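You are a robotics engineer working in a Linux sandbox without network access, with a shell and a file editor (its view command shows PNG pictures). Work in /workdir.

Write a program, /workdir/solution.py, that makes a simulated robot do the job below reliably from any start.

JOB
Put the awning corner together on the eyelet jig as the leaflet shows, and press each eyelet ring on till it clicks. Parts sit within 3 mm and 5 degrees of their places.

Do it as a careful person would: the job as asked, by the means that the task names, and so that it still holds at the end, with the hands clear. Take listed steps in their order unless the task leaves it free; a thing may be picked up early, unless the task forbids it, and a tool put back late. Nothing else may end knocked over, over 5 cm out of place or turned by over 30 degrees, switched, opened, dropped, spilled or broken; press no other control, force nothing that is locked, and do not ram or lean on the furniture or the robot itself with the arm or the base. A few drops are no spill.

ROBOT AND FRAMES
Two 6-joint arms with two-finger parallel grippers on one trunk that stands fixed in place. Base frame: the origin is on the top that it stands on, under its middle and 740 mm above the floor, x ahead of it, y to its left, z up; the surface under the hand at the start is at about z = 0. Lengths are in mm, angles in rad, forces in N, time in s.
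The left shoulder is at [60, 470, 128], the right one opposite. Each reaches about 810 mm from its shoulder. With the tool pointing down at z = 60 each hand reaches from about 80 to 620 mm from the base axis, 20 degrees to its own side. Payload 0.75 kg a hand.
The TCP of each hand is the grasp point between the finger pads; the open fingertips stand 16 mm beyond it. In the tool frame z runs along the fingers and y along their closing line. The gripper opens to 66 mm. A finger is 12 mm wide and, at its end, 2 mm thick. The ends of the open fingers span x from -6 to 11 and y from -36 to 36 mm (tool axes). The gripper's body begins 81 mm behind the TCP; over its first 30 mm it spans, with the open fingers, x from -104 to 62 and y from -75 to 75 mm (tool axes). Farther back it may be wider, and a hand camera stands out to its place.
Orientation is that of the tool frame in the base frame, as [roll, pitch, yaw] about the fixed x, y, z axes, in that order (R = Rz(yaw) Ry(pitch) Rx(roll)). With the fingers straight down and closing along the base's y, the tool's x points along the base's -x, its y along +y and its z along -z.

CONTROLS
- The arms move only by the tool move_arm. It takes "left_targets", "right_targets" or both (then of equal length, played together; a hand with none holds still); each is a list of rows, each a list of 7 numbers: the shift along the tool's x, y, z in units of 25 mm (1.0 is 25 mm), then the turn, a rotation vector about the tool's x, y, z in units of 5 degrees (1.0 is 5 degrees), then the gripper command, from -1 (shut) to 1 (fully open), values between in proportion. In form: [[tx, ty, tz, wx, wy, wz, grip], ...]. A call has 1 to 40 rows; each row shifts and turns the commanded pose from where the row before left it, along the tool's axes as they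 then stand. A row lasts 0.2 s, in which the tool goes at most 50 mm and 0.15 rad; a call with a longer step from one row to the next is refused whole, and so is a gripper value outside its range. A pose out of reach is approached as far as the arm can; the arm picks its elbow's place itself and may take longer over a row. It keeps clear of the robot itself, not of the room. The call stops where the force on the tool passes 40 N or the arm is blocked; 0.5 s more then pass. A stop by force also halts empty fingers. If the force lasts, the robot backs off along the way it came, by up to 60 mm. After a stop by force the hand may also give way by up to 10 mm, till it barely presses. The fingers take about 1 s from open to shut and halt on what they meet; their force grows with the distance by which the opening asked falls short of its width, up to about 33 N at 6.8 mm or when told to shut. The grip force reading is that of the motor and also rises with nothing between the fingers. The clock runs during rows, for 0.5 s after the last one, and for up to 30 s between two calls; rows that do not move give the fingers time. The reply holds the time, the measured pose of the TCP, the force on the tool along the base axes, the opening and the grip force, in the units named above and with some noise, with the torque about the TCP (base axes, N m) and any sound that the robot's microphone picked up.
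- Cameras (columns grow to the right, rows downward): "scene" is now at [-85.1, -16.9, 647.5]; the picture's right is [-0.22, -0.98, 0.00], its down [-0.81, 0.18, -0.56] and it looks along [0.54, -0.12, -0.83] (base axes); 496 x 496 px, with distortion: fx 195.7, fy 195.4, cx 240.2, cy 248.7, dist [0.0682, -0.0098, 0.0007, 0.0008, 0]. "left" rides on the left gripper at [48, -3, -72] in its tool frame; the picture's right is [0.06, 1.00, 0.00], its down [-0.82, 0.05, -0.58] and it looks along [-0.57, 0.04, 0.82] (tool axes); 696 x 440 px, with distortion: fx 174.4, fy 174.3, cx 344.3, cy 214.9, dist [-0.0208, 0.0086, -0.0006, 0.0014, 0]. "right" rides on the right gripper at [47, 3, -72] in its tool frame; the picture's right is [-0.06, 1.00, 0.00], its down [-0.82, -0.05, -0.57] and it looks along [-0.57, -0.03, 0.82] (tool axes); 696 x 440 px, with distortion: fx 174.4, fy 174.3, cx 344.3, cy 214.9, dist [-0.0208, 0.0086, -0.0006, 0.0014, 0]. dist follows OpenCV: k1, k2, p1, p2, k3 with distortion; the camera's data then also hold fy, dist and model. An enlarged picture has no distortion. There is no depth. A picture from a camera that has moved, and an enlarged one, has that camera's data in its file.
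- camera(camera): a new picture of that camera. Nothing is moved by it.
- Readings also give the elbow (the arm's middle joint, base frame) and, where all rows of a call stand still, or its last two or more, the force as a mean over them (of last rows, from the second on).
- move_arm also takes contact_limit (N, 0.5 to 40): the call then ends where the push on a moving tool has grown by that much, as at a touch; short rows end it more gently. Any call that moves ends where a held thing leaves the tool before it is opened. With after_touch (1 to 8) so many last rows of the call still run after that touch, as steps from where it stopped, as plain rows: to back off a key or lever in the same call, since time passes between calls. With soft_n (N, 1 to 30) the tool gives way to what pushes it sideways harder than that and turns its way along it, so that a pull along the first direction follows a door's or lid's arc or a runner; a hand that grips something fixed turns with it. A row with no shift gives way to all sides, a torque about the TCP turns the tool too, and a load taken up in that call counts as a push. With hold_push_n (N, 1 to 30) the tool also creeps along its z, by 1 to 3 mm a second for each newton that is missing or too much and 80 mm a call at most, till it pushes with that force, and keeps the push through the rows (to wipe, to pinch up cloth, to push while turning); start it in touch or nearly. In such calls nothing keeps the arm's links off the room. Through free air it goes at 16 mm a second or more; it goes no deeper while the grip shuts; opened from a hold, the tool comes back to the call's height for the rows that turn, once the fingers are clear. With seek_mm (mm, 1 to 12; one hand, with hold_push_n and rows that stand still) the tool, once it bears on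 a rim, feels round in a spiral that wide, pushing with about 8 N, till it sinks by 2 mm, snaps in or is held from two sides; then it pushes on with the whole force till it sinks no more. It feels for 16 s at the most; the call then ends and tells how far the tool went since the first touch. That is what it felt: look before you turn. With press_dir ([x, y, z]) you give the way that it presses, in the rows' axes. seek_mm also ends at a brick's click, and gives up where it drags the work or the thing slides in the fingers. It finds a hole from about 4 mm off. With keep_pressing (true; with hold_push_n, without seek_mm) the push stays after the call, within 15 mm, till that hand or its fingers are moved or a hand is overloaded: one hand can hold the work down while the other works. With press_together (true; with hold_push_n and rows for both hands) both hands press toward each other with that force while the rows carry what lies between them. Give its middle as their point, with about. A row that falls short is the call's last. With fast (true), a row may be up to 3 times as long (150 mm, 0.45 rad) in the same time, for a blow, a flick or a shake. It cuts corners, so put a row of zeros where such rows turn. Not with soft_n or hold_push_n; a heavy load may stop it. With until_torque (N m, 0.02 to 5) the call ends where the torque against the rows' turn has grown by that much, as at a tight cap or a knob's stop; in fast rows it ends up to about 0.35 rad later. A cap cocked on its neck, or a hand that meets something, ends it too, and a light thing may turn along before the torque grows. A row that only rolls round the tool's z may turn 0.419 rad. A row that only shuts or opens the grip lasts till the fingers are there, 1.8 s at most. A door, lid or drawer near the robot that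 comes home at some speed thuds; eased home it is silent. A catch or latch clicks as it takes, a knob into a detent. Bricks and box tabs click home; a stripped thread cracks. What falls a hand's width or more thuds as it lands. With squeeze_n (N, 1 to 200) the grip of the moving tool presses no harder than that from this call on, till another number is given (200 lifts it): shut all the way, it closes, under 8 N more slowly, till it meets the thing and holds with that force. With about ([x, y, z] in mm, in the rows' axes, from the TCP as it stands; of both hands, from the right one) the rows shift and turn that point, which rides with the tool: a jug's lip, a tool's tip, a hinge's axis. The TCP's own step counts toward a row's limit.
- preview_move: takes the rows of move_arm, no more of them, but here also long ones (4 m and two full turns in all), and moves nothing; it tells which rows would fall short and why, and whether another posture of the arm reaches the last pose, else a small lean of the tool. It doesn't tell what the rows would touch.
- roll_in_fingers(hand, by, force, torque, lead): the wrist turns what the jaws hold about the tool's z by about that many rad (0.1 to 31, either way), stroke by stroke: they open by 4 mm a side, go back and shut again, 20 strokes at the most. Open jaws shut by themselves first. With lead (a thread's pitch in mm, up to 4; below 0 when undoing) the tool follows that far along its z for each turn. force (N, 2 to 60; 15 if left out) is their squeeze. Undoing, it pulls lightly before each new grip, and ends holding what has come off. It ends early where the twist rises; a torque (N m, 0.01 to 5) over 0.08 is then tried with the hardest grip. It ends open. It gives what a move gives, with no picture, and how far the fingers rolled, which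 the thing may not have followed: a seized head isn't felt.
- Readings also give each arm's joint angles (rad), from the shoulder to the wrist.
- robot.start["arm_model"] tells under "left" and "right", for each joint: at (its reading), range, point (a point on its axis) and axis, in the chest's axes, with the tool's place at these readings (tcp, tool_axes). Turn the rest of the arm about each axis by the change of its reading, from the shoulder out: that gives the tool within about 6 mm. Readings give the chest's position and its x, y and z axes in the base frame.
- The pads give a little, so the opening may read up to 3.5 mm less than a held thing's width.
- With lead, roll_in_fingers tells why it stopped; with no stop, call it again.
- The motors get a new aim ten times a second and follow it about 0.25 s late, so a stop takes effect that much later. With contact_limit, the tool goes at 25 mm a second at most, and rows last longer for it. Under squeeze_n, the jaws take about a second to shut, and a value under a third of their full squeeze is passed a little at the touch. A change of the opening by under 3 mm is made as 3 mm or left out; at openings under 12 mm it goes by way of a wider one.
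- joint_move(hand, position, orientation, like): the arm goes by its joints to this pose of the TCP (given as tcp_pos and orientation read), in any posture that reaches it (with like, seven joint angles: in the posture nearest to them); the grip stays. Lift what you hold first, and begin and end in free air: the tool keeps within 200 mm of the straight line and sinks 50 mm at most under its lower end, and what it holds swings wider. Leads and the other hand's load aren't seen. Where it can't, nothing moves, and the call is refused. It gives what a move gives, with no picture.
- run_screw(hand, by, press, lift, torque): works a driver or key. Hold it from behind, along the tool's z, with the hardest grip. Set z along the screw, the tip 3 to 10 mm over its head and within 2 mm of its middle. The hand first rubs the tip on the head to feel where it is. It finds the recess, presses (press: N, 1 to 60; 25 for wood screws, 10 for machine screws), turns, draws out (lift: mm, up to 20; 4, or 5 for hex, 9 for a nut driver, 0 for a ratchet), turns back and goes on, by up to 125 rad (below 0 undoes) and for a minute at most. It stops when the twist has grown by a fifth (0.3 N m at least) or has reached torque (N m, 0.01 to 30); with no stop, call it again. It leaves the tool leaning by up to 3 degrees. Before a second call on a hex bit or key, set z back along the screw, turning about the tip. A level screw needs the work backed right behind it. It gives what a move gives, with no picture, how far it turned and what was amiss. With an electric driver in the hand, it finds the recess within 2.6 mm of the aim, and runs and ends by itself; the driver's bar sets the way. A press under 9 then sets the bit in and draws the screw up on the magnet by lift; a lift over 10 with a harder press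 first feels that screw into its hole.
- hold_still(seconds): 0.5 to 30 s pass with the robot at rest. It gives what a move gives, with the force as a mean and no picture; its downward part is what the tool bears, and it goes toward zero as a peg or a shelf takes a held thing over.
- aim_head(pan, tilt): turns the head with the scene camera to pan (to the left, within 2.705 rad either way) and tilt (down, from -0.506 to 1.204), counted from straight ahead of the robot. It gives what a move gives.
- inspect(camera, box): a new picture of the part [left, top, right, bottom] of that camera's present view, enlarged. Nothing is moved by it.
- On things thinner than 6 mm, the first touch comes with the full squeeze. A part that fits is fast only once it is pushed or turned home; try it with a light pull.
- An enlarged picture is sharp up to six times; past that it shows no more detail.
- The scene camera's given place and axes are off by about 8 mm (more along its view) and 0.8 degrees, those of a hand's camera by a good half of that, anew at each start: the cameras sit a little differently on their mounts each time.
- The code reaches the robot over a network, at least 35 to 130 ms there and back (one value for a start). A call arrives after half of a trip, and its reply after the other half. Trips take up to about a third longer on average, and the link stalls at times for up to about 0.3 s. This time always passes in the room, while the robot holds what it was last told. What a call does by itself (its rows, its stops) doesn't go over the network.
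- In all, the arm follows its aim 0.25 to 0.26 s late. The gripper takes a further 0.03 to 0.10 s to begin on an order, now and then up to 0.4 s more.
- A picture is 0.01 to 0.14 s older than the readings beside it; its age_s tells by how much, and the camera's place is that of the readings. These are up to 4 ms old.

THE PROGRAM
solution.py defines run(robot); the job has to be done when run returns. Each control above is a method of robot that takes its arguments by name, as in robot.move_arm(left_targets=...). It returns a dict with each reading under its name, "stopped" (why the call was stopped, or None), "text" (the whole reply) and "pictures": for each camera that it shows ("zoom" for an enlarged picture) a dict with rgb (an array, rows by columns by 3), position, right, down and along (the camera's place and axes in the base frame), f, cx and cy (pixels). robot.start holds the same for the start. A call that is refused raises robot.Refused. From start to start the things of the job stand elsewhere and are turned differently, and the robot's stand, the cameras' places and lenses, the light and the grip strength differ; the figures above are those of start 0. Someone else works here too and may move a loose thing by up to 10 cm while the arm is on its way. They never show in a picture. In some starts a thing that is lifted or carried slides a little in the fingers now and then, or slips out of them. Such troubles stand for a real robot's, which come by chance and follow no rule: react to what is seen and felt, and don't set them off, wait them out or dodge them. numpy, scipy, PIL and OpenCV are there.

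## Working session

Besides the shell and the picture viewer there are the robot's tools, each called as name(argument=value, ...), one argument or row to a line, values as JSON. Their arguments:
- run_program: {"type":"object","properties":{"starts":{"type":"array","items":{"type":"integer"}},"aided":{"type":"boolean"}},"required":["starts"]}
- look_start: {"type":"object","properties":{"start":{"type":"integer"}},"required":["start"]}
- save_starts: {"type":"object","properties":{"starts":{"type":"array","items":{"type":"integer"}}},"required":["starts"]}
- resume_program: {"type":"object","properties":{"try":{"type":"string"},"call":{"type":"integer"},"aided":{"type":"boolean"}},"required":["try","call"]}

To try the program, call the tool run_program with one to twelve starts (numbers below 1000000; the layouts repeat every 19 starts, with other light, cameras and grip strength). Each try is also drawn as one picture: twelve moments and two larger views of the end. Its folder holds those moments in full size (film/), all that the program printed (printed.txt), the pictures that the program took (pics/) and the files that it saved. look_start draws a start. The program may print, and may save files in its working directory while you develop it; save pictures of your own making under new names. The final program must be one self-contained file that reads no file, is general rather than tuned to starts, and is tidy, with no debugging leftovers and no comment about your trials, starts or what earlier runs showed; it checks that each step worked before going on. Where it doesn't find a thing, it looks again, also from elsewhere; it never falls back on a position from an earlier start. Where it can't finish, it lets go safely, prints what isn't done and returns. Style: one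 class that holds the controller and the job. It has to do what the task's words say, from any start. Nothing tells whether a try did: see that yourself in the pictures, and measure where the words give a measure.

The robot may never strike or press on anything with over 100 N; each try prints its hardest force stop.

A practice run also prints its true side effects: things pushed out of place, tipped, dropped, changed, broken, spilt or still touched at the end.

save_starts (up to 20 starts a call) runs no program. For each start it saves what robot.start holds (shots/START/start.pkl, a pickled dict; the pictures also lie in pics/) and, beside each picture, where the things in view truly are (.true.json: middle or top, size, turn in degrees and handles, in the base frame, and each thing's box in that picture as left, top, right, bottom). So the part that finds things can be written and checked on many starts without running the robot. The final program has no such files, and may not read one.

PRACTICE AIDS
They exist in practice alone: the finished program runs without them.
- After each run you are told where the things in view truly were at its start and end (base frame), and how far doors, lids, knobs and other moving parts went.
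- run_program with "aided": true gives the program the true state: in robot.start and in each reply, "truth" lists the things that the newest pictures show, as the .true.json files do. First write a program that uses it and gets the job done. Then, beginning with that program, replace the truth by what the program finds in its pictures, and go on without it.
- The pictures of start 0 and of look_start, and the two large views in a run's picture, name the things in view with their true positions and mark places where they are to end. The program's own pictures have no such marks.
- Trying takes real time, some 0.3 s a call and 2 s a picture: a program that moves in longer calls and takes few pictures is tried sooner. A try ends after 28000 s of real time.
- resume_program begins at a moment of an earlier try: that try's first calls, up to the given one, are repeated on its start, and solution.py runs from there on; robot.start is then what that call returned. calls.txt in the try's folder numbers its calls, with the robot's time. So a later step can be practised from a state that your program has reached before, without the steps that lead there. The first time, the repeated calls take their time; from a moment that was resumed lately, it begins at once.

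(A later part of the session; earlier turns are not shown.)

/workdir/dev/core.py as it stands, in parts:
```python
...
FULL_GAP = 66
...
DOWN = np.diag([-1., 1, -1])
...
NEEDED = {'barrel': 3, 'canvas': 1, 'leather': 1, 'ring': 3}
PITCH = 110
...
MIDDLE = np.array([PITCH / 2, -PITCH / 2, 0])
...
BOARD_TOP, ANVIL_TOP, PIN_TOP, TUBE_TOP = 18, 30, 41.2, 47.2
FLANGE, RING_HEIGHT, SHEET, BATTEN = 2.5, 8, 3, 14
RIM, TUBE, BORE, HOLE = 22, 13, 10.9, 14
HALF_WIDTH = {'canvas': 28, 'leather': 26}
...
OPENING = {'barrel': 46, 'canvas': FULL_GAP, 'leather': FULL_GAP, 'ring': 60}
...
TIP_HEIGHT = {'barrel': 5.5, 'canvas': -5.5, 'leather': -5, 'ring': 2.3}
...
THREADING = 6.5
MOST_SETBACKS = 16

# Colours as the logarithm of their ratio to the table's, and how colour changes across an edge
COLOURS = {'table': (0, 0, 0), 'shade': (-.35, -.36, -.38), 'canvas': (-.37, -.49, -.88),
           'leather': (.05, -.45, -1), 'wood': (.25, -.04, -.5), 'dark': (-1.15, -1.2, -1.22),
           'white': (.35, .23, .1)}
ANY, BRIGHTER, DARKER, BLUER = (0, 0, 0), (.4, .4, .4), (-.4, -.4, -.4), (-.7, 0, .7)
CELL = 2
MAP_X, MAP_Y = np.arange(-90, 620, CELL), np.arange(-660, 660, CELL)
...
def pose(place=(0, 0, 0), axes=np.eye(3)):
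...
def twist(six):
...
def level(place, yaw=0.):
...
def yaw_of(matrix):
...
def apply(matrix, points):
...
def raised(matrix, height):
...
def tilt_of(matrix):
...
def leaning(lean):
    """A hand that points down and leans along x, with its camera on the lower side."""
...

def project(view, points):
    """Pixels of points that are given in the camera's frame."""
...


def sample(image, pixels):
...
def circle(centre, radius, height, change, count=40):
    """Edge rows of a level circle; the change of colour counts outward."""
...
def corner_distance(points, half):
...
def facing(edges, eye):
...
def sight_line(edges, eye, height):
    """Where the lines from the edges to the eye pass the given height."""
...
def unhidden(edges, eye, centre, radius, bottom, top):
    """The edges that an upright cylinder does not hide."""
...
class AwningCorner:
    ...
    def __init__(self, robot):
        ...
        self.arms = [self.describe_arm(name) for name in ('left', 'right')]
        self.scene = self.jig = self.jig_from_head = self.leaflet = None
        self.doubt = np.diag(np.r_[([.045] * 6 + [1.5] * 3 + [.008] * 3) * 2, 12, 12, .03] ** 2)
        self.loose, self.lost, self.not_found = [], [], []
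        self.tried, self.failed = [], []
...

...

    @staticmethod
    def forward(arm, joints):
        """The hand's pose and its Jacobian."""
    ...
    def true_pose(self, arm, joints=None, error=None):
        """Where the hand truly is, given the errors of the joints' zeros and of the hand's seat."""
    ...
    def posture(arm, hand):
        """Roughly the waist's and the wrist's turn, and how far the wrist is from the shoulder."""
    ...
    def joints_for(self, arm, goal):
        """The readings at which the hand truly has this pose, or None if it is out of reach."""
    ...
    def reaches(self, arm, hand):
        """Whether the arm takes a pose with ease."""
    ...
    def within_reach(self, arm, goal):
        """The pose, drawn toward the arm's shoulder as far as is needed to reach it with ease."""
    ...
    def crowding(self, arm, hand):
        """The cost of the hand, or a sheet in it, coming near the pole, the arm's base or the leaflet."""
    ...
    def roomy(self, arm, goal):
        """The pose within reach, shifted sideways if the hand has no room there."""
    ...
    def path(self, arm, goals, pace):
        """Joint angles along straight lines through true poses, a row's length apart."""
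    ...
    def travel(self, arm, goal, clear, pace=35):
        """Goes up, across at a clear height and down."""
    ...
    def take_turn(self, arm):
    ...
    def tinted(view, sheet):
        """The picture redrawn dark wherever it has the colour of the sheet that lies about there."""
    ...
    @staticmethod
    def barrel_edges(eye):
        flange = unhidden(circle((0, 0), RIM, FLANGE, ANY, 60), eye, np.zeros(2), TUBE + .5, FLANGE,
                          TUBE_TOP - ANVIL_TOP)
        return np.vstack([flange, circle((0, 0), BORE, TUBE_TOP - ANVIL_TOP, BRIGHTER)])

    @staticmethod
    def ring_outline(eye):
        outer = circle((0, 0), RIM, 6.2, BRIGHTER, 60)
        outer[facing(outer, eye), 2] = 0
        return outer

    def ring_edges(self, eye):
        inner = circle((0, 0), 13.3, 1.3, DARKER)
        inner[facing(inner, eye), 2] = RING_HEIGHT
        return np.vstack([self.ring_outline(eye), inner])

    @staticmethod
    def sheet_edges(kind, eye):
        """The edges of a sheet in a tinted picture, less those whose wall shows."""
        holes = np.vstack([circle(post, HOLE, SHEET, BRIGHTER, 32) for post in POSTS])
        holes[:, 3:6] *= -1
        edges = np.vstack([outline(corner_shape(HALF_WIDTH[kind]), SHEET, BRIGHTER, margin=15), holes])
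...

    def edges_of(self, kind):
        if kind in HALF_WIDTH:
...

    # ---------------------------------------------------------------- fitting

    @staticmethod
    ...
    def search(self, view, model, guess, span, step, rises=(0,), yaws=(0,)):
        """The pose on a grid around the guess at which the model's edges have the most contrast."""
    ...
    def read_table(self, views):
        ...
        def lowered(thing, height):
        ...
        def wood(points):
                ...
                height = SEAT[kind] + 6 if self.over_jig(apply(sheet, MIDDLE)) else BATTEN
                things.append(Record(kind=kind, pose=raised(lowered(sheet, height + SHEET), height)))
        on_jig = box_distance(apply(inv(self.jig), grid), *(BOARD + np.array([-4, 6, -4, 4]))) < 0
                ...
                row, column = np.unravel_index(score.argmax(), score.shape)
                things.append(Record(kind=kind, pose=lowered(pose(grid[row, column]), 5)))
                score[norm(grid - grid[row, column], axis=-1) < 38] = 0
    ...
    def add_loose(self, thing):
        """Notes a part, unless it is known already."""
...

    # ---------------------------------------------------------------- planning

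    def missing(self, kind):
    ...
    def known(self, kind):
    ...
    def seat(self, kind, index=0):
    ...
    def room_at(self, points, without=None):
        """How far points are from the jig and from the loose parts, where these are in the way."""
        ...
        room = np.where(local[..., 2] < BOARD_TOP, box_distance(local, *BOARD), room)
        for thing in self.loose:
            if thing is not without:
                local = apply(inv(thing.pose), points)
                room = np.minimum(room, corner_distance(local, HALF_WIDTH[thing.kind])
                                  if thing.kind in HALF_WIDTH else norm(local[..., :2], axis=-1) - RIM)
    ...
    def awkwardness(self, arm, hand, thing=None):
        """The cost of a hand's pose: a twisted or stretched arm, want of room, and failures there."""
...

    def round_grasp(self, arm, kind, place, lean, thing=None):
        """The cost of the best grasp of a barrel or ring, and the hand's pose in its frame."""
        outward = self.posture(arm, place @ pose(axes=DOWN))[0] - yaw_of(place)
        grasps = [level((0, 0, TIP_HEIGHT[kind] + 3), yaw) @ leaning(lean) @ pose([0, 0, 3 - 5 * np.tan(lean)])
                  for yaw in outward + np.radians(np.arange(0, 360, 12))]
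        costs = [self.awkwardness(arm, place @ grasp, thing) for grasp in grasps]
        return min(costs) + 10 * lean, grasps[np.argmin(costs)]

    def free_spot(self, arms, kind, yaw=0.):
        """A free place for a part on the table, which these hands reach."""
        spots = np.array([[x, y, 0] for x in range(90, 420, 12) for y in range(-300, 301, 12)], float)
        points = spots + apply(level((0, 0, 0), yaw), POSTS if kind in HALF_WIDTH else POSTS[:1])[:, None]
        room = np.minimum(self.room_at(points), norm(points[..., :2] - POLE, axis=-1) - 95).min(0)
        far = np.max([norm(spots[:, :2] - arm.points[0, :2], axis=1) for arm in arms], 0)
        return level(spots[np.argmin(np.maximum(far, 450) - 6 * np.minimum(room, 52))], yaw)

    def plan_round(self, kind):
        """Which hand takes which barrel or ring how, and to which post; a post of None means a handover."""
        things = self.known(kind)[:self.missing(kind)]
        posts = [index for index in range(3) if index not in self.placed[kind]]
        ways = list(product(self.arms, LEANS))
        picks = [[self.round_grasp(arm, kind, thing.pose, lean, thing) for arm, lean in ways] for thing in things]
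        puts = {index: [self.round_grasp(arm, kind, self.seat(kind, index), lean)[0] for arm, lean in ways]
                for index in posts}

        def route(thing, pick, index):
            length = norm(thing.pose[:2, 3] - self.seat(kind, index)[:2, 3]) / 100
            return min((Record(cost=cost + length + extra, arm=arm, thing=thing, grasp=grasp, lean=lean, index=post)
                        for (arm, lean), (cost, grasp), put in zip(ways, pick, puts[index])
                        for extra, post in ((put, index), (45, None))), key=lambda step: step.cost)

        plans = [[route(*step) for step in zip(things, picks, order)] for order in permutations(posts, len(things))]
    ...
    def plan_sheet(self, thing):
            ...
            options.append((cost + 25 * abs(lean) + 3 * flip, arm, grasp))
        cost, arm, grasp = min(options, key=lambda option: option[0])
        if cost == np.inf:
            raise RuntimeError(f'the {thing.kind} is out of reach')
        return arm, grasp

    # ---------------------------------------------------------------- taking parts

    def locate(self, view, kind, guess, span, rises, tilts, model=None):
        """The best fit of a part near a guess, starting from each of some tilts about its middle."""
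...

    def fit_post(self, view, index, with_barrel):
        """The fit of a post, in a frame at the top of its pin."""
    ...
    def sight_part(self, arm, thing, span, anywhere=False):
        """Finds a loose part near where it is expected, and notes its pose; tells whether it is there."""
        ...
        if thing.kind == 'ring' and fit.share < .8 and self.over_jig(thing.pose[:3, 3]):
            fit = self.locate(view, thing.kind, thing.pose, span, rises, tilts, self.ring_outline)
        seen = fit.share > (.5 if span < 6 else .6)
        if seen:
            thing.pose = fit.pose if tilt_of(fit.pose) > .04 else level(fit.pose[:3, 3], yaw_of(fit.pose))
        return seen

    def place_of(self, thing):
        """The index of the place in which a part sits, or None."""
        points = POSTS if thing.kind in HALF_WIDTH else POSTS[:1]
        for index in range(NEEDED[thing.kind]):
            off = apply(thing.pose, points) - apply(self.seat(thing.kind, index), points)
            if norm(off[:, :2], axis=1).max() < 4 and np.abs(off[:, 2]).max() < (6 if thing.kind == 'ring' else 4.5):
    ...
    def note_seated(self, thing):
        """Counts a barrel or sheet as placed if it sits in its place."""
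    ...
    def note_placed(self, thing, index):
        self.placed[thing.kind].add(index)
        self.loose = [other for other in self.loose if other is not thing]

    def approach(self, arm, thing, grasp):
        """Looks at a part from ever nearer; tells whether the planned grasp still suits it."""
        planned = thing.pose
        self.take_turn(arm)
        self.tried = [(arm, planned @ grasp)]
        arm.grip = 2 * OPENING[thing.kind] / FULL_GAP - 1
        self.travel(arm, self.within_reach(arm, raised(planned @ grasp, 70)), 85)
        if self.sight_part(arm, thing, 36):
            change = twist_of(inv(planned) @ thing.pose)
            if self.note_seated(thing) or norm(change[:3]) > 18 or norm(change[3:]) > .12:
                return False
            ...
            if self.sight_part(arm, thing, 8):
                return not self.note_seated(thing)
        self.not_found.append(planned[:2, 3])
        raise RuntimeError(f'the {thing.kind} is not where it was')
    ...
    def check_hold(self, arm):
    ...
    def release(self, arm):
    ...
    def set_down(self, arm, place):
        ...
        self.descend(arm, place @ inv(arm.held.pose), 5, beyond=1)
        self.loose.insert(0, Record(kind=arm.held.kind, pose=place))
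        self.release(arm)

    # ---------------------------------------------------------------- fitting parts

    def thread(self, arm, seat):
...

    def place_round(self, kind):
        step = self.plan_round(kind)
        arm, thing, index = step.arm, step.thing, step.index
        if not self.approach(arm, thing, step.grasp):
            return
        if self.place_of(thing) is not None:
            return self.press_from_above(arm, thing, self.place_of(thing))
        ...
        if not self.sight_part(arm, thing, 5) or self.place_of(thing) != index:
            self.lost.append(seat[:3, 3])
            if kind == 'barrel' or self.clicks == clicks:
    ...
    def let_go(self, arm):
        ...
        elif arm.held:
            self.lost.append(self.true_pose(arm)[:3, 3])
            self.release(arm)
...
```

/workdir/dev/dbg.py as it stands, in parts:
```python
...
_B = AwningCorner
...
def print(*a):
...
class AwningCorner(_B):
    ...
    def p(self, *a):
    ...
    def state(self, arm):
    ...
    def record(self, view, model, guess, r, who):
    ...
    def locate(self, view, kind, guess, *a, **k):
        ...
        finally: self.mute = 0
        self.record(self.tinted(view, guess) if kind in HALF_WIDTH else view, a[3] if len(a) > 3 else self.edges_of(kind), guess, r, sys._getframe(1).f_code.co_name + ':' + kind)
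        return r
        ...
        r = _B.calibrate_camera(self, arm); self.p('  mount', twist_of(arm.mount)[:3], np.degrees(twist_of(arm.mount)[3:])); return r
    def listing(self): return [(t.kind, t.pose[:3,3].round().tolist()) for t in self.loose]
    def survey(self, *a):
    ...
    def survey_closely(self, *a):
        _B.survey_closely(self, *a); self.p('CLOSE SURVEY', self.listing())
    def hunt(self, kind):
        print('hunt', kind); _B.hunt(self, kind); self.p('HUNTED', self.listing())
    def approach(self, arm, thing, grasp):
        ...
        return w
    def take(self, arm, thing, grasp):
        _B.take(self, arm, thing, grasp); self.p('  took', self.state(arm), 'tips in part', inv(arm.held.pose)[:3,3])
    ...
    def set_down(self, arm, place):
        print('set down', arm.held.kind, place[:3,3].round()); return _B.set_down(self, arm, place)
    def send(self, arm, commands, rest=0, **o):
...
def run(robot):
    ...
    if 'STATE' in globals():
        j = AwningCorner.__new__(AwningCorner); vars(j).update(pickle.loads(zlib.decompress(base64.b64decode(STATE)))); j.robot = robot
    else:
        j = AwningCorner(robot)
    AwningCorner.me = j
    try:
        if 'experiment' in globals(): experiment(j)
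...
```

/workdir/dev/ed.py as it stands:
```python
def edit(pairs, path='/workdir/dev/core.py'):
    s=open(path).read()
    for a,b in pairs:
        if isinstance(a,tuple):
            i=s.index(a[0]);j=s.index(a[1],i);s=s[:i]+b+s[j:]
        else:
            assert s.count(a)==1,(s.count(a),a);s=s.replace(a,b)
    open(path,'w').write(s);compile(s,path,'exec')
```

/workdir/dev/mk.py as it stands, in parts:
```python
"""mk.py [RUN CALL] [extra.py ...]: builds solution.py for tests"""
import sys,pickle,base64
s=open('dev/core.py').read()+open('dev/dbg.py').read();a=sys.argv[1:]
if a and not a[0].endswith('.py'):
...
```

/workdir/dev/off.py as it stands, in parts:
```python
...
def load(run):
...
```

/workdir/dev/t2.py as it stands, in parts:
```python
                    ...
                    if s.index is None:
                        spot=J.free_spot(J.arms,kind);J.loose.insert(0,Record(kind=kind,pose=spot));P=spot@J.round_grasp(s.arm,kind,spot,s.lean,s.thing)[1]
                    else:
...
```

```bash
cd /workdir; cat > dev/o6.py <<'EOF'
import glob;from off import *;import core;from sheet import sheet
def warm(v,P):
    px=project(v,apply(inv(v.pose)@P,circle((0,0),17.5,8,ANY)[:,:3]));c=np.log(sample(v.image,px[None])[0]+8)
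    return np.percentile(c[:,0]-c[:,2],70)
res={};ims=[];W=[]
for run in sorted(glob.glob('runs/022_*')+glob.glob('runs/020_*')):
    J,log,fits=load(run);last=None
    for F in fits:
        if F['who']=='sight_part:ring' and F['n']!=last:
            last=F['n'];v=view(F)
            if F['guess'][2,3]<25: W.append(warm(v,F['fit']));continue
            for nm,ch in (('grey',BRIGHTER),('red',(.9,.3,0)),('red2',(1.1,.3,-.3))):
                def m(eye):
                    e=J.ring_outline(eye);e[:,6:]=ch;return e
                r=J.locate(v,'ring',F['guess'],5,np.linspace(-2,2,5),[(0,0)],m)
                res.setdefault(nm,[]).append((round(r.share,2),run[-2:],F['nf']))
                if nm=='red': res.setdefault('warm',[]).append((-round(float(warm(v,r.pose)),2),run[-2:],F['nf']))
                if nm=='grey' and r.share<.6: overlay(J,v,m,r.pose,'/tmp/o.png');ims.append(cv2.imread('/tmp/o.png'))
for k,v in res.items(): v.sort();print(k,len(v),[(float(a),b,c) for a,b,c in v[:6]],v[len(v)//2][0])
print('warm on table',np.percentile(W,[0,50,100]))
sheet(ims[:3],3,'dev/a.png',560)
EOF
python3 dev/o6.py
```

```text
grey 69 [(0.75, '44', 46), (0.78, '52', 40), (0.83, '39', 54), (0.83, '50', 40), (0.83, '53', 40), (0.83, '59', 40)] 0.93
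red 69 [(0.85, '44', 46), (0.88, '50', 40), (0.9, '52', 40), (0.9, '59', 40), (0.92, '44', 52), (0.92, '52', 52)] 0.97
warm 69 [(-0.32, '53', 40), (-0.28, '53', 46), (-0.28, '53', 52), (-0.26, '44', 52), (-0.25, '58', 52), (-0.24, '44', 40)] -0.16
red2 69 [(0.88, '50', 40), (0.9, '60', 52), (0.92, '52', 40), (0.92, '67', 48), (0.93, '53', 40), (0.93, '59', 40)] 0.98
warm on table [-0.1   0.14  0.29]Traceback (most recent call last):
  File "/workdir/dev/o6.py", line 21, in <module>
    sheet(ims[:3],3,'dev/a.png',560)
    ~~~~~^^^^^^^^^^^^^^^^^^^^^^^^^^^
  File "/workdir/dev/sheet.py", line 3, in sheet
    H=max(i.shape[0] for i in ims);W=max(i.shape[1] for i in ims)
ValueError: max() iterable argument is empty
```

View /workdir/dev/a.png

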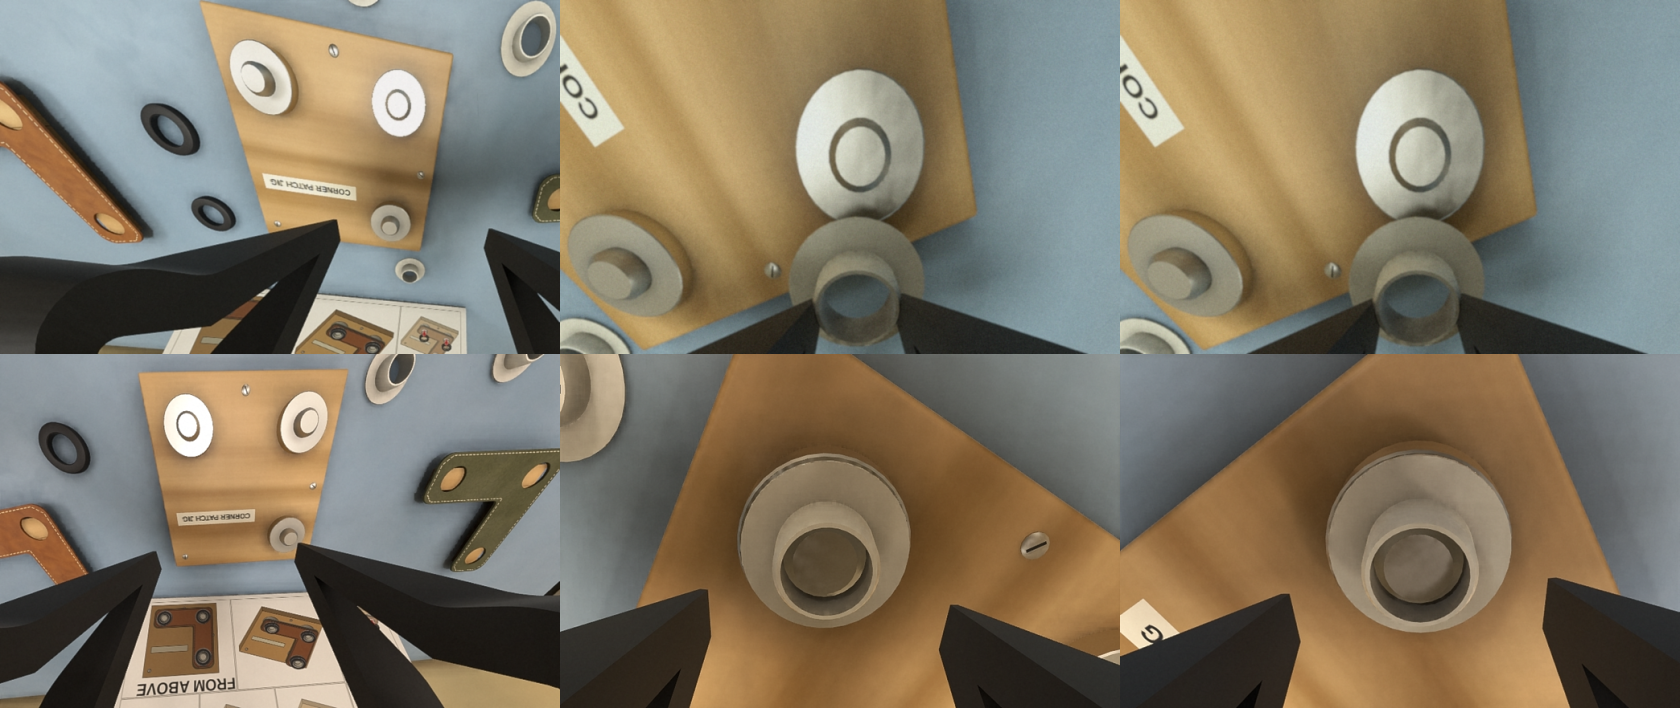

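```bash
cd /workdir; python3 - <<'EOF'
import sys;sys.path.insert(0,'dev')
from off import *;from sheet import sheet
ims=[]
J,log,fits=load('runs/023_start60')
for F in fits:
    if F['nf'] in (48,49,50,51):
        v=view(F);c=project(v,apply(inv(v.pose)@F['fit'],[0,0,4]));r=v.f*30/apply(inv(v.pose)@F['fit'],[0,0,4])[2]
        M=np.array([[200/r,0,200-200/r*c[0]],[0,200/r,200-200/r*c[1]]])
        im=cv2.warpAffine(v.rgb[...,::-1].copy(),M,(400,400),flags=cv2.INTER_CUBIC)
        ims.append(np.uint8(np.clip((im-15.)*2.6,0,255)));print(F['nf'],(inv(F['fit'])@v.pose)[:3,3])
sheet(ims,4,'dev/a.png')
EOF
```

```text
48 [-23.31 -42.72 150.1 ]
49 [-19.15 -36.23 109.08]
50 [ 12.03 -33.68 152.04]
51 [ 16.79 -36.43 112.51]
```

View /workdir/dev/a.png

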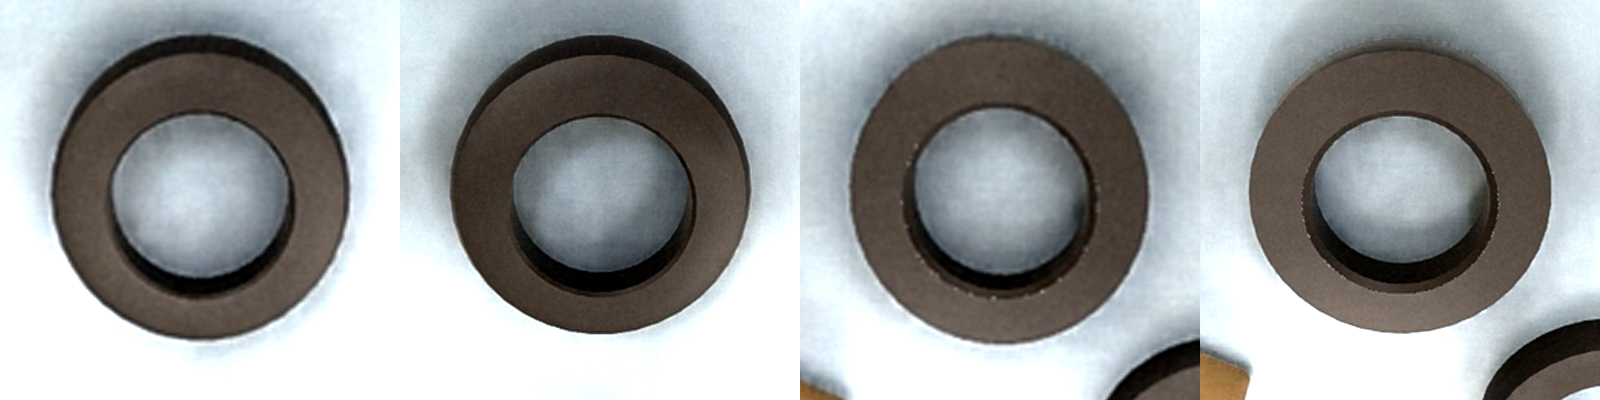

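```bash
cd /workdir; cat > dev/o7.py <<'EOF'
import glob;from off import *
RED=np.array((.9,.3,0))
def ring(eye,flip):
    lift=(1.8,-1.3) if flip else (0,0)
    outer = circle((0, 0), RIM, 6.2+lift[0], RED, 60); outer[facing(outer, eye), 2] = lift[0]
    inner = circle((0, 0), 13.3, 1.3+lift[1], -RED); inner[facing(inner, eye), 2] = 8+lift[1]
    return np.vstack([outer,inner])
D=[]
for run in ['runs/023_start60']+sorted(glob.glob('runs/022_*')+glob.glob('runs/020_*')):
    J,log,fits=load(run)
    for F in fits:
        if F['who']=='sight_part:ring' and F['guess'][2,3]<25 and F['share']>.6:
            v=view(F);r=[J.locate(v,'ring',F['fit'],8,np.linspace(-3,3,5),[(0,0)],lambda e:ring(e,f)) for f in (0,1)]
            near=(inv(F['fit'])@v.pose)[2,3]<125
            D.append((round(r[1].share-r[0].share,2),r[0].share,r[1].share,near,run[5:],F['nf']))
D.sort(reverse=True)
for d in D[:12]:print(*[round(x,2) if isinstance(x,float) else x for x in d])
for n in (0,1): print(n,np.percentile([d[0] for d in D if d[3]==n],[5,25,50,75,95]),np.percentile([d[1] for d in D if d[3]==n],[0,5,50]))
EOF
python3 dev/o7.py
```

```text
0.23 0.69 0.92 True 023_start60 51
0.18 0.73 0.91 True 023_start60 54
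0.17 0.82 0.99 False 023_start60 53
0.17 0.81 0.98 False 023_start60 50
-0.04 0.82 0.78 False 020_start50 48
-0.06 0.82 0.76 True 022_start52 49
-0.06 0.8 0.74 False 022_start52 48
-0.11 0.98 0.87 False 022_start61 42
-0.11 0.96 0.85 False 022_start65 44
-0.11 0.85 0.74 True 022_start59 49
-0.12 0.95 0.83 False 022_start57 48
-0.12 0.86 0.74 True 020_start51 43
0 [-0.32 -0.26 -0.21 -0.16 -0.1 ] [0.8  0.89 0.99]
1 [-0.3  -0.26 -0.23 -0.2  -0.11] [0.69 0.82 0.97]
```

```bash
cd /workdir; cat > /tmp/e.py <<'EOF'
import sys; sys.path.insert(0,'/workdir/dev')
from ed import edit
edit([
("MOST_SETBACKS = 16\n", """MOST_SETBACKS = 16

# Fallen parts: height of the rim's middle, radius and height of the corners from there, tilts at rest and in righting
PIVOT = {'barrel': 1.25, 'ring': 3}
PROFILE = {'barrel': [(RIM, -1.25), (RIM, 1.25), (TUBE, 16)], 'ring': [(RIM, -3), (RIM, 3.2), (19, 5)]}
FALLEN = {'barrel': (180, 121), 'ring': (180,)}
RIGHTING = {'barrel': (180, 121, 55), 'ring': (180, 90, 45)}
"""),
("ANY, BRIGHTER, DARKER, BLUER = (0, 0, 0), (.4, .4, .4), (-.4, -.4, -.4), (-.7, 0, .7)\n",
 "ANY, BRIGHTER, DARKER = (0, 0, 0), (.4, .4, .4), (-.4, -.4, -.4)\nBLUER, REDDER = (-.7, 0, .7), (.9, .3, 0)\n"),
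("def project(view, points):", '''def part(kind, place, lie=0):
    """A loose part; lie is by how many degrees it has fallen over, and its frame then stays level."""
    return Record(kind=kind, pose=place, lie=lie)


def pivot_of(kind, lie):
    """A level frame at the middle of the rim of a round part that rests at this tilt."""
    angle = np.radians(lie)
    return pose([0, 0, max(radius * np.sin(angle) - height * np.cos(angle) for radius, height in PROFILE[kind])])


def project(view, points):'''),
(("    def barrel_edges(eye):", "    @staticmethod\n    def sheet_edges"), '''    def barrel_edges(eye):
        length = TUBE_TOP - ANVIL_TOP
        if eye[2] > 0:
            flange = unhidden(circle((0, 0), RIM, FLANGE, ANY, 60), eye, np.zeros(2), TUBE + .5, FLANGE, length)
            return np.vstack([flange, circle((0, 0), BORE, length, BRIGHTER)])
        end = circle((0, 0), TUBE, length, ANY, 60)
        end = end[~facing(end, eye) & (norm(sight_line(end, eye, 0)[:, :2], axis=1) > RIM + 2)]
        return np.vstack([circle((0, 0), RIM, 0, ANY, 60), circle((0, 0), BORE, 0, BRIGHTER), end])

    @staticmethod
    def ring_outline(eye):
        outer = circle((0, 0), RIM, 6.2, REDDER, 60)
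        outer[facing(outer, eye), 2] = 0
        return outer

    def ring_edges(self, eye):
        inner = circle((0, 0), 13.3, 1.3, np.negative(REDDER))
        inner[facing(inner, eye), 2] = RING_HEIGHT
        return np.vstack([self.ring_outline(eye), inner])

'''),
(("    def edges_of(self, kind):", "    # ---------------------------------------------------------------- fitting\n"), '''    def edges_of(self, kind, lie=0):
        """The edges of a part as a function of the place from which it is seen."""
        if kind in HALF_WIDTH:
            return lambda eye: self.sheet_edges(kind, eye)
        upright = self.barrel_edges if kind == 'barrel' else self.ring_edges
        lying = pivot_of(kind, lie) @ twist([0, 0, 0, 0, -np.radians(lie), 0]) @ pose([0, 0, -PIVOT[kind]])

        def model(eye):
            eye = apply(inv(lying), eye)
            edges = upright(eye)
            return np.c_[apply(lying, edges[:, :3]), np.sign(eye[2]) * edges[:, 3:6] @ lying[:3, :3].T, edges[:, 6:]]

        return model

'''),
("things.append(Record(kind=kind, pose=raised(lowered(sheet, height + SHEET), height)))", "things.append(part(kind, raised(lowered(sheet, height + SHEET), height)))"),
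("things.append(Record(kind=kind, pose=lowered(pose(grid[row, column]), 5)))", "things.append(part(kind, lowered(pose(grid[row, column]), 5)))"),
("self.loose.insert(0, Record(kind=arm.held.kind, pose=place))", "self.loose.insert(0, part(arm.held.kind, place))"),
(("    def hunt(self, kind):", "    # ---------------------------------------------------------------- planning"), '''    def look_around(self, kind, spot):
        """Looks closely for a barrel or ring around a place."""
        arm = min(self.arms, key=lambda arm: norm(spot[:2] - arm.points[0, :2]))
        self.take_turn(arm)
        arm.grip = 1.
        self.travel(arm, self.roomy(arm, pose([min(spot[0] + 25, self.jig[0, 3] + PITCH), spot[1], 135], DOWN)), 110)
        thing = part(kind, level([*spot[:2], 0]))
        if self.sight_part(arm, thing, 75, anywhere=True) and not self.note_seated(thing):
            self.add_loose(thing)

    def hunt(self, kind):
        """Looks for a part that the head does not see: where it was lost, all over, and around the jig."""
        def found():
            return len(self.known(kind)) >= self.missing(kind)

        if kind not in HALF_WIDTH and self.lost is not None:
            self.look_around(kind, self.lost)
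        if not found():
            self.survey_closely()
        centre = apply(self.jig, MIDDLE) if self.lost is None else self.lost
        spots = apply(self.jig, MIDDLE + [[x, y, 0] for x, y in product((-165, -55, 55, 165), repeat=2)])
        for spot in sorted(spots, key=lambda spot: norm(spot - centre))[:9]:
            if kind not in HALF_WIDTH and not found():
                self.look_around(kind, spot)

'''),
("self.loose, self.lost, self.not_found = [], [], []", "self.loose, self.battens, self.not_found = [], [], []"),
("self.scene = self.jig = self.jig_from_head = self.leaflet = None", "self.scene = self.jig = self.jig_from_head = self.leaflet = self.lost = None"),
("self.lost.append(seat[:3, 3])", "self.lost = seat[:3, 3]"),
("self.lost.append(self.true_pose(arm)[:3, 3])", "self.lost = self.true_pose(arm)[:3, 3]"),
("""        for thing in self.loose:
            if thing is not without:
                local = apply(inv(thing.pose), points)
""","""        for thing in self.loose + self.battens * (without is None):
            if thing is not without:
                local = apply(inv(thing.pose), points)
"""),
(("    def round_grasp(self, arm, kind, place, lean, thing=None):", "    def free_spot("), '''    def round_grasp(self, arm, kind, place, lean, thing=None):
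        """The cost of the best grasp of a barrel or ring, and the hand's pose in its frame."""
        outward = self.posture(arm, place @ pose(axes=DOWN))[0] - yaw_of(place)
        grasps = [level((0, 0, TIP_HEIGHT[kind] + 3), yaw) @ leaning(lean) @ pose([0, 0, 3 - 5 * np.tan(lean)])
                  for yaw in outward + np.radians(np.arange(0, 360, 12))]
        costs = [self.awkwardness(arm, place @ grasp, thing) for grasp in grasps]
        return min(costs) + 10 * lean, grasps[np.argmin(costs)]

    def plan_fallen(self, thing):
        """The hand that takes a fallen part by its rim, and its pose in the part's frame."""
        pivot, options = pivot_of(thing.kind, thing.lie), []
        for arm, yaw, lean in product(self.arms, range(0, 360, 15 if thing.lie == 180 else 180), (0, .3, -.3)):
            grasp = pivot @ level((0, 0, 0), np.radians(yaw)) @ leaning(lean) @ pose([0, 0, 4])
            options.append((self.awkwardness(arm, thing.pose @ grasp, thing) + 10 * abs(lean), arm, grasp))
        return self.cheapest(options, thing)

    def turning_place(self, arm, grasp):
        """A free place where the hand can set a part down, and then lean far to both sides of it."""
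        places = [level((x, y, 0), yaw) for x in range(90, 420, 30) for y in range(-450, 451, 30)
                  for yaw in np.radians(range(0, 360, 30))]
        swept = [[x, y, 0] for x in range(-120, 171, 29) for y in (-45, 0, 45)]
        points = np.array([apply(place, swept) for place in places])
        room = np.minimum(self.room_at(points), norm(points[..., :2] - arm.points[0, :2], axis=-1) - 130).min(1)
        for index in np.argsort(-room):
            hands = [places[index] @ hand for hand in (grasp, leaning(.85), leaning(-.85))]
            if all(self.reaches(arm, raised(hand, 70)) and self.crowding(arm, hand) < 3
                   and self.joints_for(arm, raised(hand, 70)) is not None for hand in hands):
                return places[index]
        raise RuntimeError('there is no room to turn a part over')

'''),
("""        cost, arm, grasp = min(options, key=lambda option: option[0])
        if cost == np.inf:
            raise RuntimeError(f'the {thing.kind} is out of reach')
        return arm, grasp
""","""        return self.cheapest(options, thing)

    @staticmethod
    def cheapest(options, thing):
        cost, arm, grasp = min(options, key=lambda option: option[0])
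        if cost == np.inf:
            raise RuntimeError(f'the {thing.kind} is out of reach')
        return arm, grasp
"""),
(("    def locate(self, view, kind, guess, span, rises, tilts, model=None):", "    def fit_post("), '''    def locate(self, view, kind, guess, span, rises, tilts, lie=0, model=None):
        """The best fit of a part near a guess, starting from each of some tilts about its middle."""
        sheet, model, step = kind in HALF_WIDTH, model or self.edges_of(kind, lie), np.clip(span / 16, 1, 3.5)
        middle, yaws, yaw_spread = np.eye(4), (0,), 1e-4
        if sheet:
            view, middle, yaw_spread = self.tinted(view, guess), pose([33, -33, 0]), .03
            yaws = np.linspace(-1, 1, 7) * span / 400 if span > 5 else yaws
        elif lie % 180:
            yaws, yaw_spread = np.radians(range(0, 360, 15)), .2
        best = None
        for tilt in tilts:
            start = guess @ middle @ twist([0, 0, 0, *tilt, 0]) @ inv(middle)
            start = self.search(view, model, start, span, step, rises, yaws)
            fit = self.fit(view, model, start, [3, 3, 4, .07, .07, yaw_spread],
                           (2 * step if sheet else 1.5 * step, 1.5 * step, step, 1, .7, .7))
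            fit.share *= fit.count >= 24 and (kind != 'ring' or self.is_black(view, fit.pose))
            best = fit if best is None or fit.share > best.share else best
            if best.share > .8:
                break
        return best

    @staticmethod
    def is_black(view, ring):
        """Whether a ring's face shows no leather or wood."""
        face = project(view, apply(inv(view.pose) @ ring, circle((0, 0), 17.5, RING_HEIGHT, ANY)[:, :3]))
        red, _, blue = sample(view.image, face[None])[0].T + 8
        return np.percentile(red / blue, 65) < 1.7

'''),
("""            fit = self.locate(view, thing.kind, thing.pose, span, rises, tilts, self.ring_outline)
        seen = fit.share > (.5 if span < 6 else .6)
        if seen:
            thing.pose = fit.pose if tilt_of(fit.pose) > .04 else level(fit.pose[:3, 3], yaw_of(fit.pose))
        return seen
""","""            rim = self.locate(view, thing.kind, thing.pose, span, rises, tilts, model=self.ring_outline)
            fit = rim if self.place_of(part('ring', rim.pose)) is not None else fit
        best, lie = fit.share + .08, 0
        for fallen in FALLEN.get(thing.kind, ()) if span > 5 and fit.share < .9 else ():
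            other = self.locate(view, thing.kind, thing.pose, span, rises, tilts[:1], fallen)
            if other.share > max(best, .68):
                fit, best, lie = other, other.share, fallen
        seen = fit.share > (.5 if span < 6 else .6)
        if seen:
            thing.pose = fit.pose if tilt_of(fit.pose) > .04 else level(fit.pose[:3, 3], yaw_of(fit.pose))
            thing.lie = lie
        return seen
"""),
("""        for index in range(NEEDED[thing.kind]):
            off =""","""        for index in () if thing.lie else range(NEEDED[thing.kind]):
            off ="""),
("""        planned = thing.pose
        self.take_turn(arm)""","""        planned, lie = thing.pose, thing.lie
        self.take_turn(arm)"""),
("arm.grip = 2 * OPENING[thing.kind] / FULL_GAP - 1\n        self.travel(arm, self.within_reach(arm, raised(planned", "arm.grip = 2 * OPENING['ring' if lie else thing.kind] / FULL_GAP - 1\n        self.travel(arm, self.within_reach(arm, raised(planned"),
("if self.note_seated(thing) or norm(change[:3]) > 18 or norm(change[3:]) > .12:", "if self.note_seated(thing) or thing.lie != lie or norm(change[:3]) > 18 or norm(change[3:]) > .15:"),
("                return not self.note_seated(thing)\n", "                return thing.lie == lie and not self.note_seated(thing)\n"),
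("""        self.loose = [other for other in self.loose if other is not thing]
        self.check_hold(arm)
""","""        self.loose = [other for other in self.loose if other is not thing]
        self.battens += [thing] * (kind in HALF_WIDTH)
        self.check_hold(arm)
"""),
("    # ---------------------------------------------------------------- fitting parts\n", '''    def set_upright(self, thing):
        """Takes a fallen part by its rim, as it would a ring, to a free place and turns it there in strokes."""
        arm, grasp = self.plan_fallen(thing)
        if not self.approach(arm, thing, grasp):
            return
        kind, pivot = thing.kind, pivot_of(thing.kind, thing.lie)
        self.loose = [other for other in self.loose if other is not thing]
        place = self.turning_place(arm, grasp)
        self.take(arm, part('ring', thing.pose @ pivot), inv(pivot) @ grasp)
        self.set_down(arm, place @ pivot)
        thing.pose, self.lost = place, place[:3, 3]
        if not self.sight_part(arm, thing, 16):
            raise RuntimeError(f'the {kind} is not where it was put')
        place = level(thing.pose[:3, 3], yaw_of(thing.pose))
        stops = [stop for stop in RIGHTING[kind] if stop <= thing.lie]
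        for start, end in zip(stops, stops[1:]):
            swing = np.radians(start - end)
            rim, grasp = part('ring', place @ pivot_of(kind, start)), leaning(swing / 2) @ pose([0, 0, 4])
            self.travel(arm, raised(rim.pose @ grasp, 34), 55)
            self.take(arm, rim, grasp)
            self.set_down(arm, place @ pivot_of(kind, end) @ twist([0, 0, 0, 0, swing, 0]))
        self.survey()

    # ---------------------------------------------------------------- fitting parts
'''),
("""    def place_round(self, kind):
        step = self.plan_round(kind)
""","""    def place_round(self, kind):
        for thing in self.known(kind):
            if thing.lie:
                return self.set_upright(thing)
        step = self.plan_round(kind)
"""),
])
edit([("self.record(self.tinted(view, guess) if kind in HALF_WIDTH else view, a[3] if len(a) > 3 else self.edges_of(kind), guess, r, sys._getframe(1).f_code.co_name + ':' + kind)",
"self.record(self.tinted(view, guess) if kind in HALF_WIDTH else view, k.get('model') or self.edges_of(kind, *a[3:]), guess, r, sys._getframe(1).f_code.co_name + ':' + kind + ''.join(map(str, a[3:])) + 'O' * ('model' in k))"),
("[(t.kind, t.pose[:3,3].round().tolist()) for t in self.loose]", "[(t.kind[0], *t.pose[:3,3].round().astype(int).tolist()) + (t.lie,) * (t.lie > 0) for t in self.loose]"),
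("    def take(self, arm, thing, grasp):", """    def set_upright(self, thing):
        print('set upright', thing.kind, thing.lie); return _B.set_upright(self, thing)
    def take(self, arm, thing, grasp):"""),
("print('set down', arm.held.kind, place[:3,3].round()); return _B.set_down(self, arm, place)", "self.p('set down', arm.held.kind, place[:3,3].round()); return _B.set_down(self, arm, place)\n    def release(self, arm):\n        self.p('  release', self.state(arm), 'part', (self.true_pose(arm) @ arm.held.pose)[:3,3]); return _B.release(self, arm)"),
], '/workdir/dev/dbg.py')
EOF
python3 /tmp/e.py; sed -i 's/Record(kind=kind,pose=spot)/part(kind,spot)/' dev/t2.py dev/t7.py; python3 dev/t2.py 3 | tail -3; grep -n "CHECKPOINT" runs/023_start60/trace.txt | tail -4; grep -n "CHECKPOINT" runs/022_start60/trace.txt | head -5
```

```text
   ring right [ 142. -167.] -> 0 lean 0 cost 2 (roll-1 st329 cr0) (roll-0 st525 cr0)
   ring right [ 253. -242.] -> 1 lean 0 cost 6 (roll-0 st315 cr0) (roll-0 st574 cr0)
   time 0.6
137:[201 t323.1] CHECKPOINT 201
145:[218 t346.5] CHECKPOINT 218
155:[237 t378.3] CHECKPOINT 237
186:[276 t441.6] CHECKPOINT 276
2:[8 t8.1] CHECKPOINT 8
11:[15 t22.4] CHECKPOINT 15
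21:[26 t42.2] CHECKPOINT 26
36:[47 t75.8] CHECKPOINT 47
51:[68 t111.0] CHECKPOINT 68
```

```bash
cd /workdir; cat > /tmp/e.py <<'EOF'
import sys; sys.path.insert(0,'/workdir/dev')
from ed import edit
edit([
("        for thing in self.loose + self.battens * (without is None):\n", """        for batten in self.battens.values():
            room = np.minimum(room, corner_distance(apply(inv(batten), points), BATTEN_HALF_WIDTH))
        for thing in self.loose:
"""),
("self.loose, self.battens, self.not_found = [], [], []", "self.loose, self.not_found, self.battens = [], [], {}"),
("        self.battens += [thing] * (kind in HALF_WIDTH)\n", "        if kind in HALF_WIDTH:\n            self.battens.setdefault(kind, thing.pose)\n"),
("FLANGE, RING_HEIGHT, SHEET, BATTEN = 2.5, 8, 3, 14", "FLANGE, RING_HEIGHT, SHEET, BATTEN, BATTEN_HALF_WIDTH = 2.5, 8, 3, 14, 12"),
])
edit([("; j.robot = robot\n", """; j.robot = robot
        if not hasattr(j, 'battens'):
            j.battens = {}; j.lost = j.lost[-1] if j.lost else None
            for x in j.loose: x.lie = 0
""")], '/workdir/dev/dbg.py')
EOF
python3 /tmp/e.py; python3 dev/mk.py runs/023_start60 218
```

```text
(no output)
```

resume_program(
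  try="023_start60",
  call=218,
)

```text
start 60: the program ran to its end; ended at 548 s after 117 calls; force stops 0; side effects: none; picture: runs/024_start60/film.png
truly, at the start (base frame, mm): canvas corner patch middle [372.0, 265.0, 16.0], turned -90.0 degrees; leather wear strip middle [412.0, -350.0, 16.0], turned -82.0 degrees; eyelet barrel middle [207.0, 223.0, 9.0], turned 93.0 degrees; eyelet barrel middle [177.0, 2.0, 9.0], turned -39.0 degrees; eyelet barrel middle [222.0, 95.0, 9.0], turned 86.0 degrees; eyelet ring middle [160.0, -165.0, 4.0], turned -50.0 degrees; eyelet ring middle [150.0, -258.0, 4.0], turned 118.0 degrees; eyelet ring middle [273.0, -239.0, 4.0], turned -57.0 degrees; batten rest middle [373.0, 263.0, 7.0], turned -90.0 degrees; leaflet middle [577.0, -22.0, 133.0], turned -92.0 degrees; batten rest middle [413.0, -351.0, 7.0], turned -82.0 degrees
truly, at the end (base frame, mm): canvas corner patch middle [318.0, -51.0, 34.0], turned -90.0 degrees; leather wear strip middle [318.0, -51.0, 37.0], turned -90.0 degrees; eyelet barrel middle [372.0, 4.0, 39.0], turned 69.0 degrees; eyelet barrel middle [262.0, -105.0, 39.0], turned -64.0 degrees; eyelet barrel middle [262.0, 4.0, 39.0], turned 82.0 degrees; eyelet ring middle [262.0, 4.0, 43.0], turned -55.0 degrees; eyelet ring middle [372.0, 4.0, 43.0], turned -19.0 degrees; eyelet ring middle [262.0, -105.0, 43.0], turned -9.0 degrees; batten rest middle [373.0, 264.0, 7.0], turned -90.0 degrees; batten rest middle [413.0, -333.0, 7.0], turned -84.0 degrees
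[220] set upright ring 180
[335] The awning corner is together.
[335] cpu 5
```

```bash
cd /workdir; sed -n '/CHECKPOINT 218/,$p' runs/024_start60/trace.txt | cut -c1-210 | grep -v "CHECK\|learn" | head -44
```

```text
[218 t346.5] APPROACH ring right [ 218.49 -187.38    0.  ] yaw 120 lean [0. 0.] posture [  1.07   1.03 337.9 ] crowd 0.0
[220 t352.1]  fit50 sight_part:ring share 0.81 n 81 at [ 222.45 -184.95    2.53] tilt [ 1.06 -2.66] yaw 0.02 d [3.97 2.43 2.53]
[220 t352.1]  fit51 sight_part:ring180 share 0.97 n 97 at [ 222.51 -185.03    1.26] tilt [-0.04  0.06] yaw 0.0 d [4.02 2.34 1.26]
[220 t352.1] PRINT set upright ring 180
[220 t352.1] APPROACH ring right [ 222.51 -185.03    1.26] yaw 120 lean [0. 0.] posture [  1.06   1.03 341.76] crowd 0.0
[222 t354.2]  fit52 sight_part:ring share 0.81 n 81 at [ 222.32 -184.9     2.31] tilt [ 1.42 -2.76] yaw 0.03 d [-0.18  0.13  1.05]
[222 t354.2]  fit53 sight_part:ring180 share 1.00 n 100 at [ 222.42 -185.02    1.17] tilt [-0.27  0.1 ] yaw 0.0 d [-0.09  0.01 -0.1 ]
[224 t355.9]  fit54 sight_part:ring share 0.79 n 79 at [ 222.63 -185.11    2.21] tilt [ 1.57 -3.37] yaw 0.05 d [ 0.21 -0.09  1.05]
[224 t355.9]  fit55 sight_part:ring180 share 0.90 n 90 at [ 222.72 -185.24    1.1 ] tilt [-0.26 -0.05] yaw 0.0 d [ 0.3  -0.21 -0.07]
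[225 t357.5]   settle 0 from [ 0.17 -0.09  0.1 ] to [ 0.17 -0.09  0.1 ] [-0.03  0.21 -0.1 ] bias [-1. -2.  0.  3.  1. -3.]
[229 t363.6]   took right at [ 223.26 -186.5    20.56] tilt [-0.29 -0.06] F [0.1, -0.6, -2.4] gap 42.2 32.6 tips in part [ 0.31 -0.56 -4.9 ]
[229 t363.6] set down ring [ 390. -450.    5.]
[231 t372.6]   release right at [ 390.37 -450.65    2.56] tilt [0.24 0.19] F [-2.6, -0.1, 12.5] gap 42.1 32.4 part [ 391.01 -450.67    7.46]
[235 t376.3]  fit56 sight_part:ring share 0.78 n 78 at [ 392.63 -450.55    3.41] tilt [-4.26  0.67] yaw -119.95 d [ 2.63 -0.55  3.41]
[235 t376.3]  fit57 sight_part:ring180 share 0.96 n 96 at [ 392.39 -450.51    2.47] tilt [-0.27  0.02] yaw -120.0 d [ 2.39 -0.51  2.47]
[237 t383.8]   settle 0 from [-0.25 -1.03  0.68] to [-0.25 -1.03  0.68] [-0.1   0.14 -0.19] bias [-1. -3.  2.  1.  1. -3.]
[241 t389.8]   took right at [ 388.43 -452.81   23.02] tilt [-20.61 -35.09] F [-0.6, -0.5, -2.0] gap 42.1 33.1 tips in part [ 3.03 -0.01 -2.14]
[241 t389.8] set down ring [ 392. -451.   24.]
[243 t397.2]   release right at [ 394.06 -449.48   21.29] tilt [20.22 34.95] F [-0.7, -1.9, 3.2] gap 42.1 33.2 part [ 392.98 -451.32   24.32]
[248 t406.2]   settle 0 from [-0.15 -1.53 -0.24] to [-0.15 -1.53 -0.24] [-0.2   0.27  0.23] bias [-1. -4.  3.  1.  2. -3.]
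[252 t412.2]   took right at [ 389.02 -452.1    39.76] tilt [-11.37 -18.95] F [-0.3, 0.3, -2.2] gap 42.5 32.0 tips in part [ 2.33  0.   -3.55]
[252 t412.2] set down ring [ 392. -451.   20.]
[254 t416.8]   release right at [ 393.42 -450.34   15.87] tilt [10.98 18.88] F [0.0, -0.6, 2.2] gap 42.5 32.7 part [ 392.99 -451.08   20.03]
[260 t426.5] SURVEY [271.73   7.55] [486, -230, 212] [('r', 281, -238, 0), ('r', 390, -458, 0), ('r', 164, -163, 0), ('r', 259, -568, 0)]
[260 t426.5] APPROACH ring right [ 280.98 -237.78    0.  ] yaw 46 lean [0. 0.] posture [  0.81  -0.01 335.92] crowd 0.0
[262 t430.7]  fit58 sight_part:ring share 1.00 n 100 at [ 281.45 -234.9     0.46] tilt [0.24 0.39] yaw -0.0 d [0.47 2.88 0.46]
[264 t432.4]  fit59 sight_part:ring share 0.97 n 97 at [ 281.54 -234.95    0.51] tilt [-0.24 -0.02] yaw -0.0 d [ 0.09 -0.05  0.05]
[265 t433.6]   settle 0 from [0.13 0.47 0.12] to [0.13 0.47 0.12] [-0.05 -0.06  0.12] bias [-2. -1.  1.  2. -1. -2.]
[269 t439.5]   took right at [ 280.93 -235.06   20.96] tilt [-0.35 -0.41] F [-0.2, -0.5, -2.4] gap 41.6 33.3 tips in part [-0.07 -0.08  1.19]
[271 t442.4]  fit60 sight_held:ring share 0.92 n 72 at [266.   -70.41  66.01] tilt [-0.15 -0.2 ] yaw 50.02 d [-0.05  0.77  0.28]
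[271 t442.4]   held [-0.63 -0.61  0.92] change [0.56 0.53 0.28] [ 0.17 -0.41 -0.  ]
[271 t442.4]  fit61 fit_post share 1.00 n 64 at [ 270.77 -102.5    41.3 ] tilt [-0.   -0.01] yaw -0.18 d [ 0.19 -0.05  0.1 ]
[274 t447.0]   settle 2 from [-1.44  0.47 -0.28] to [0.76 0.24 0.66] [-0.57 -0.6  -0.26] bias [-2. -2.  1.  2. -0.  3.]
[275 t452.2] LOWER ring short 1.58 side [-0.   1.2] right at [ 270.83 -102.19   43.28] tilt [-0.74  0.07] F [2.2, 4.4, 1.9] gap 41.6 32.7
[276 t453.8]      press right at [ 270.86 -102.28   41.09] tilt [-0.84  0.06] F [1.0, 0.8, 10.4] gap 41.6 32.9
[277 t455.4]      press right at [ 270.88 -101.94   41.21] tilt [-0.84  0.18] F [1.2, 1.7, 3.8] gap 41.6 33.0
[277 t455.4]   above seat 1.7
[278 t457.1]    TEXT move_arm ['heard: snap'] send
[278 t457.1]      press right at [ 271.37 -101.87   39.79] tilt [-0.67  0.23] F [0.9, 0.8, 19.6] gap 41.6 32.8
[279 t458.6]      press right at [ 271.43 -101.95   39.59] tilt [-0.6   0.35] F [0.8, 1.2, 25.1] gap 41.5 33.1
[280 t460.3]      press right at [ 271.35 -101.51   39.51] tilt [-0.61  0.46] F [0.6, 1.2, 1.9] gap 41.5 33.2
[280 t460.3]   release right at [ 271.35 -101.51   39.51] tilt [-0.61  0.46] F [0.6, 1.2, 1.9] gap 41.5 33.2 part [ 271.28 -100.62   38.61]
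[284 t463.9]  fit62 sight_part:ring share 0.47 n 47 at [ 270.38 -101.1    39.24] tilt [-0.84  4.39] yaw 49.66 d [-0.39  1.4   0.64]
[284 t463.9]  fit63 sight_part:ringO share 0.97 n 58 at [ 270.37 -100.83   37.53] tilt [-0.8  -3.46] yaw 49.71 d [-0.4   1.67 -1.08]
```

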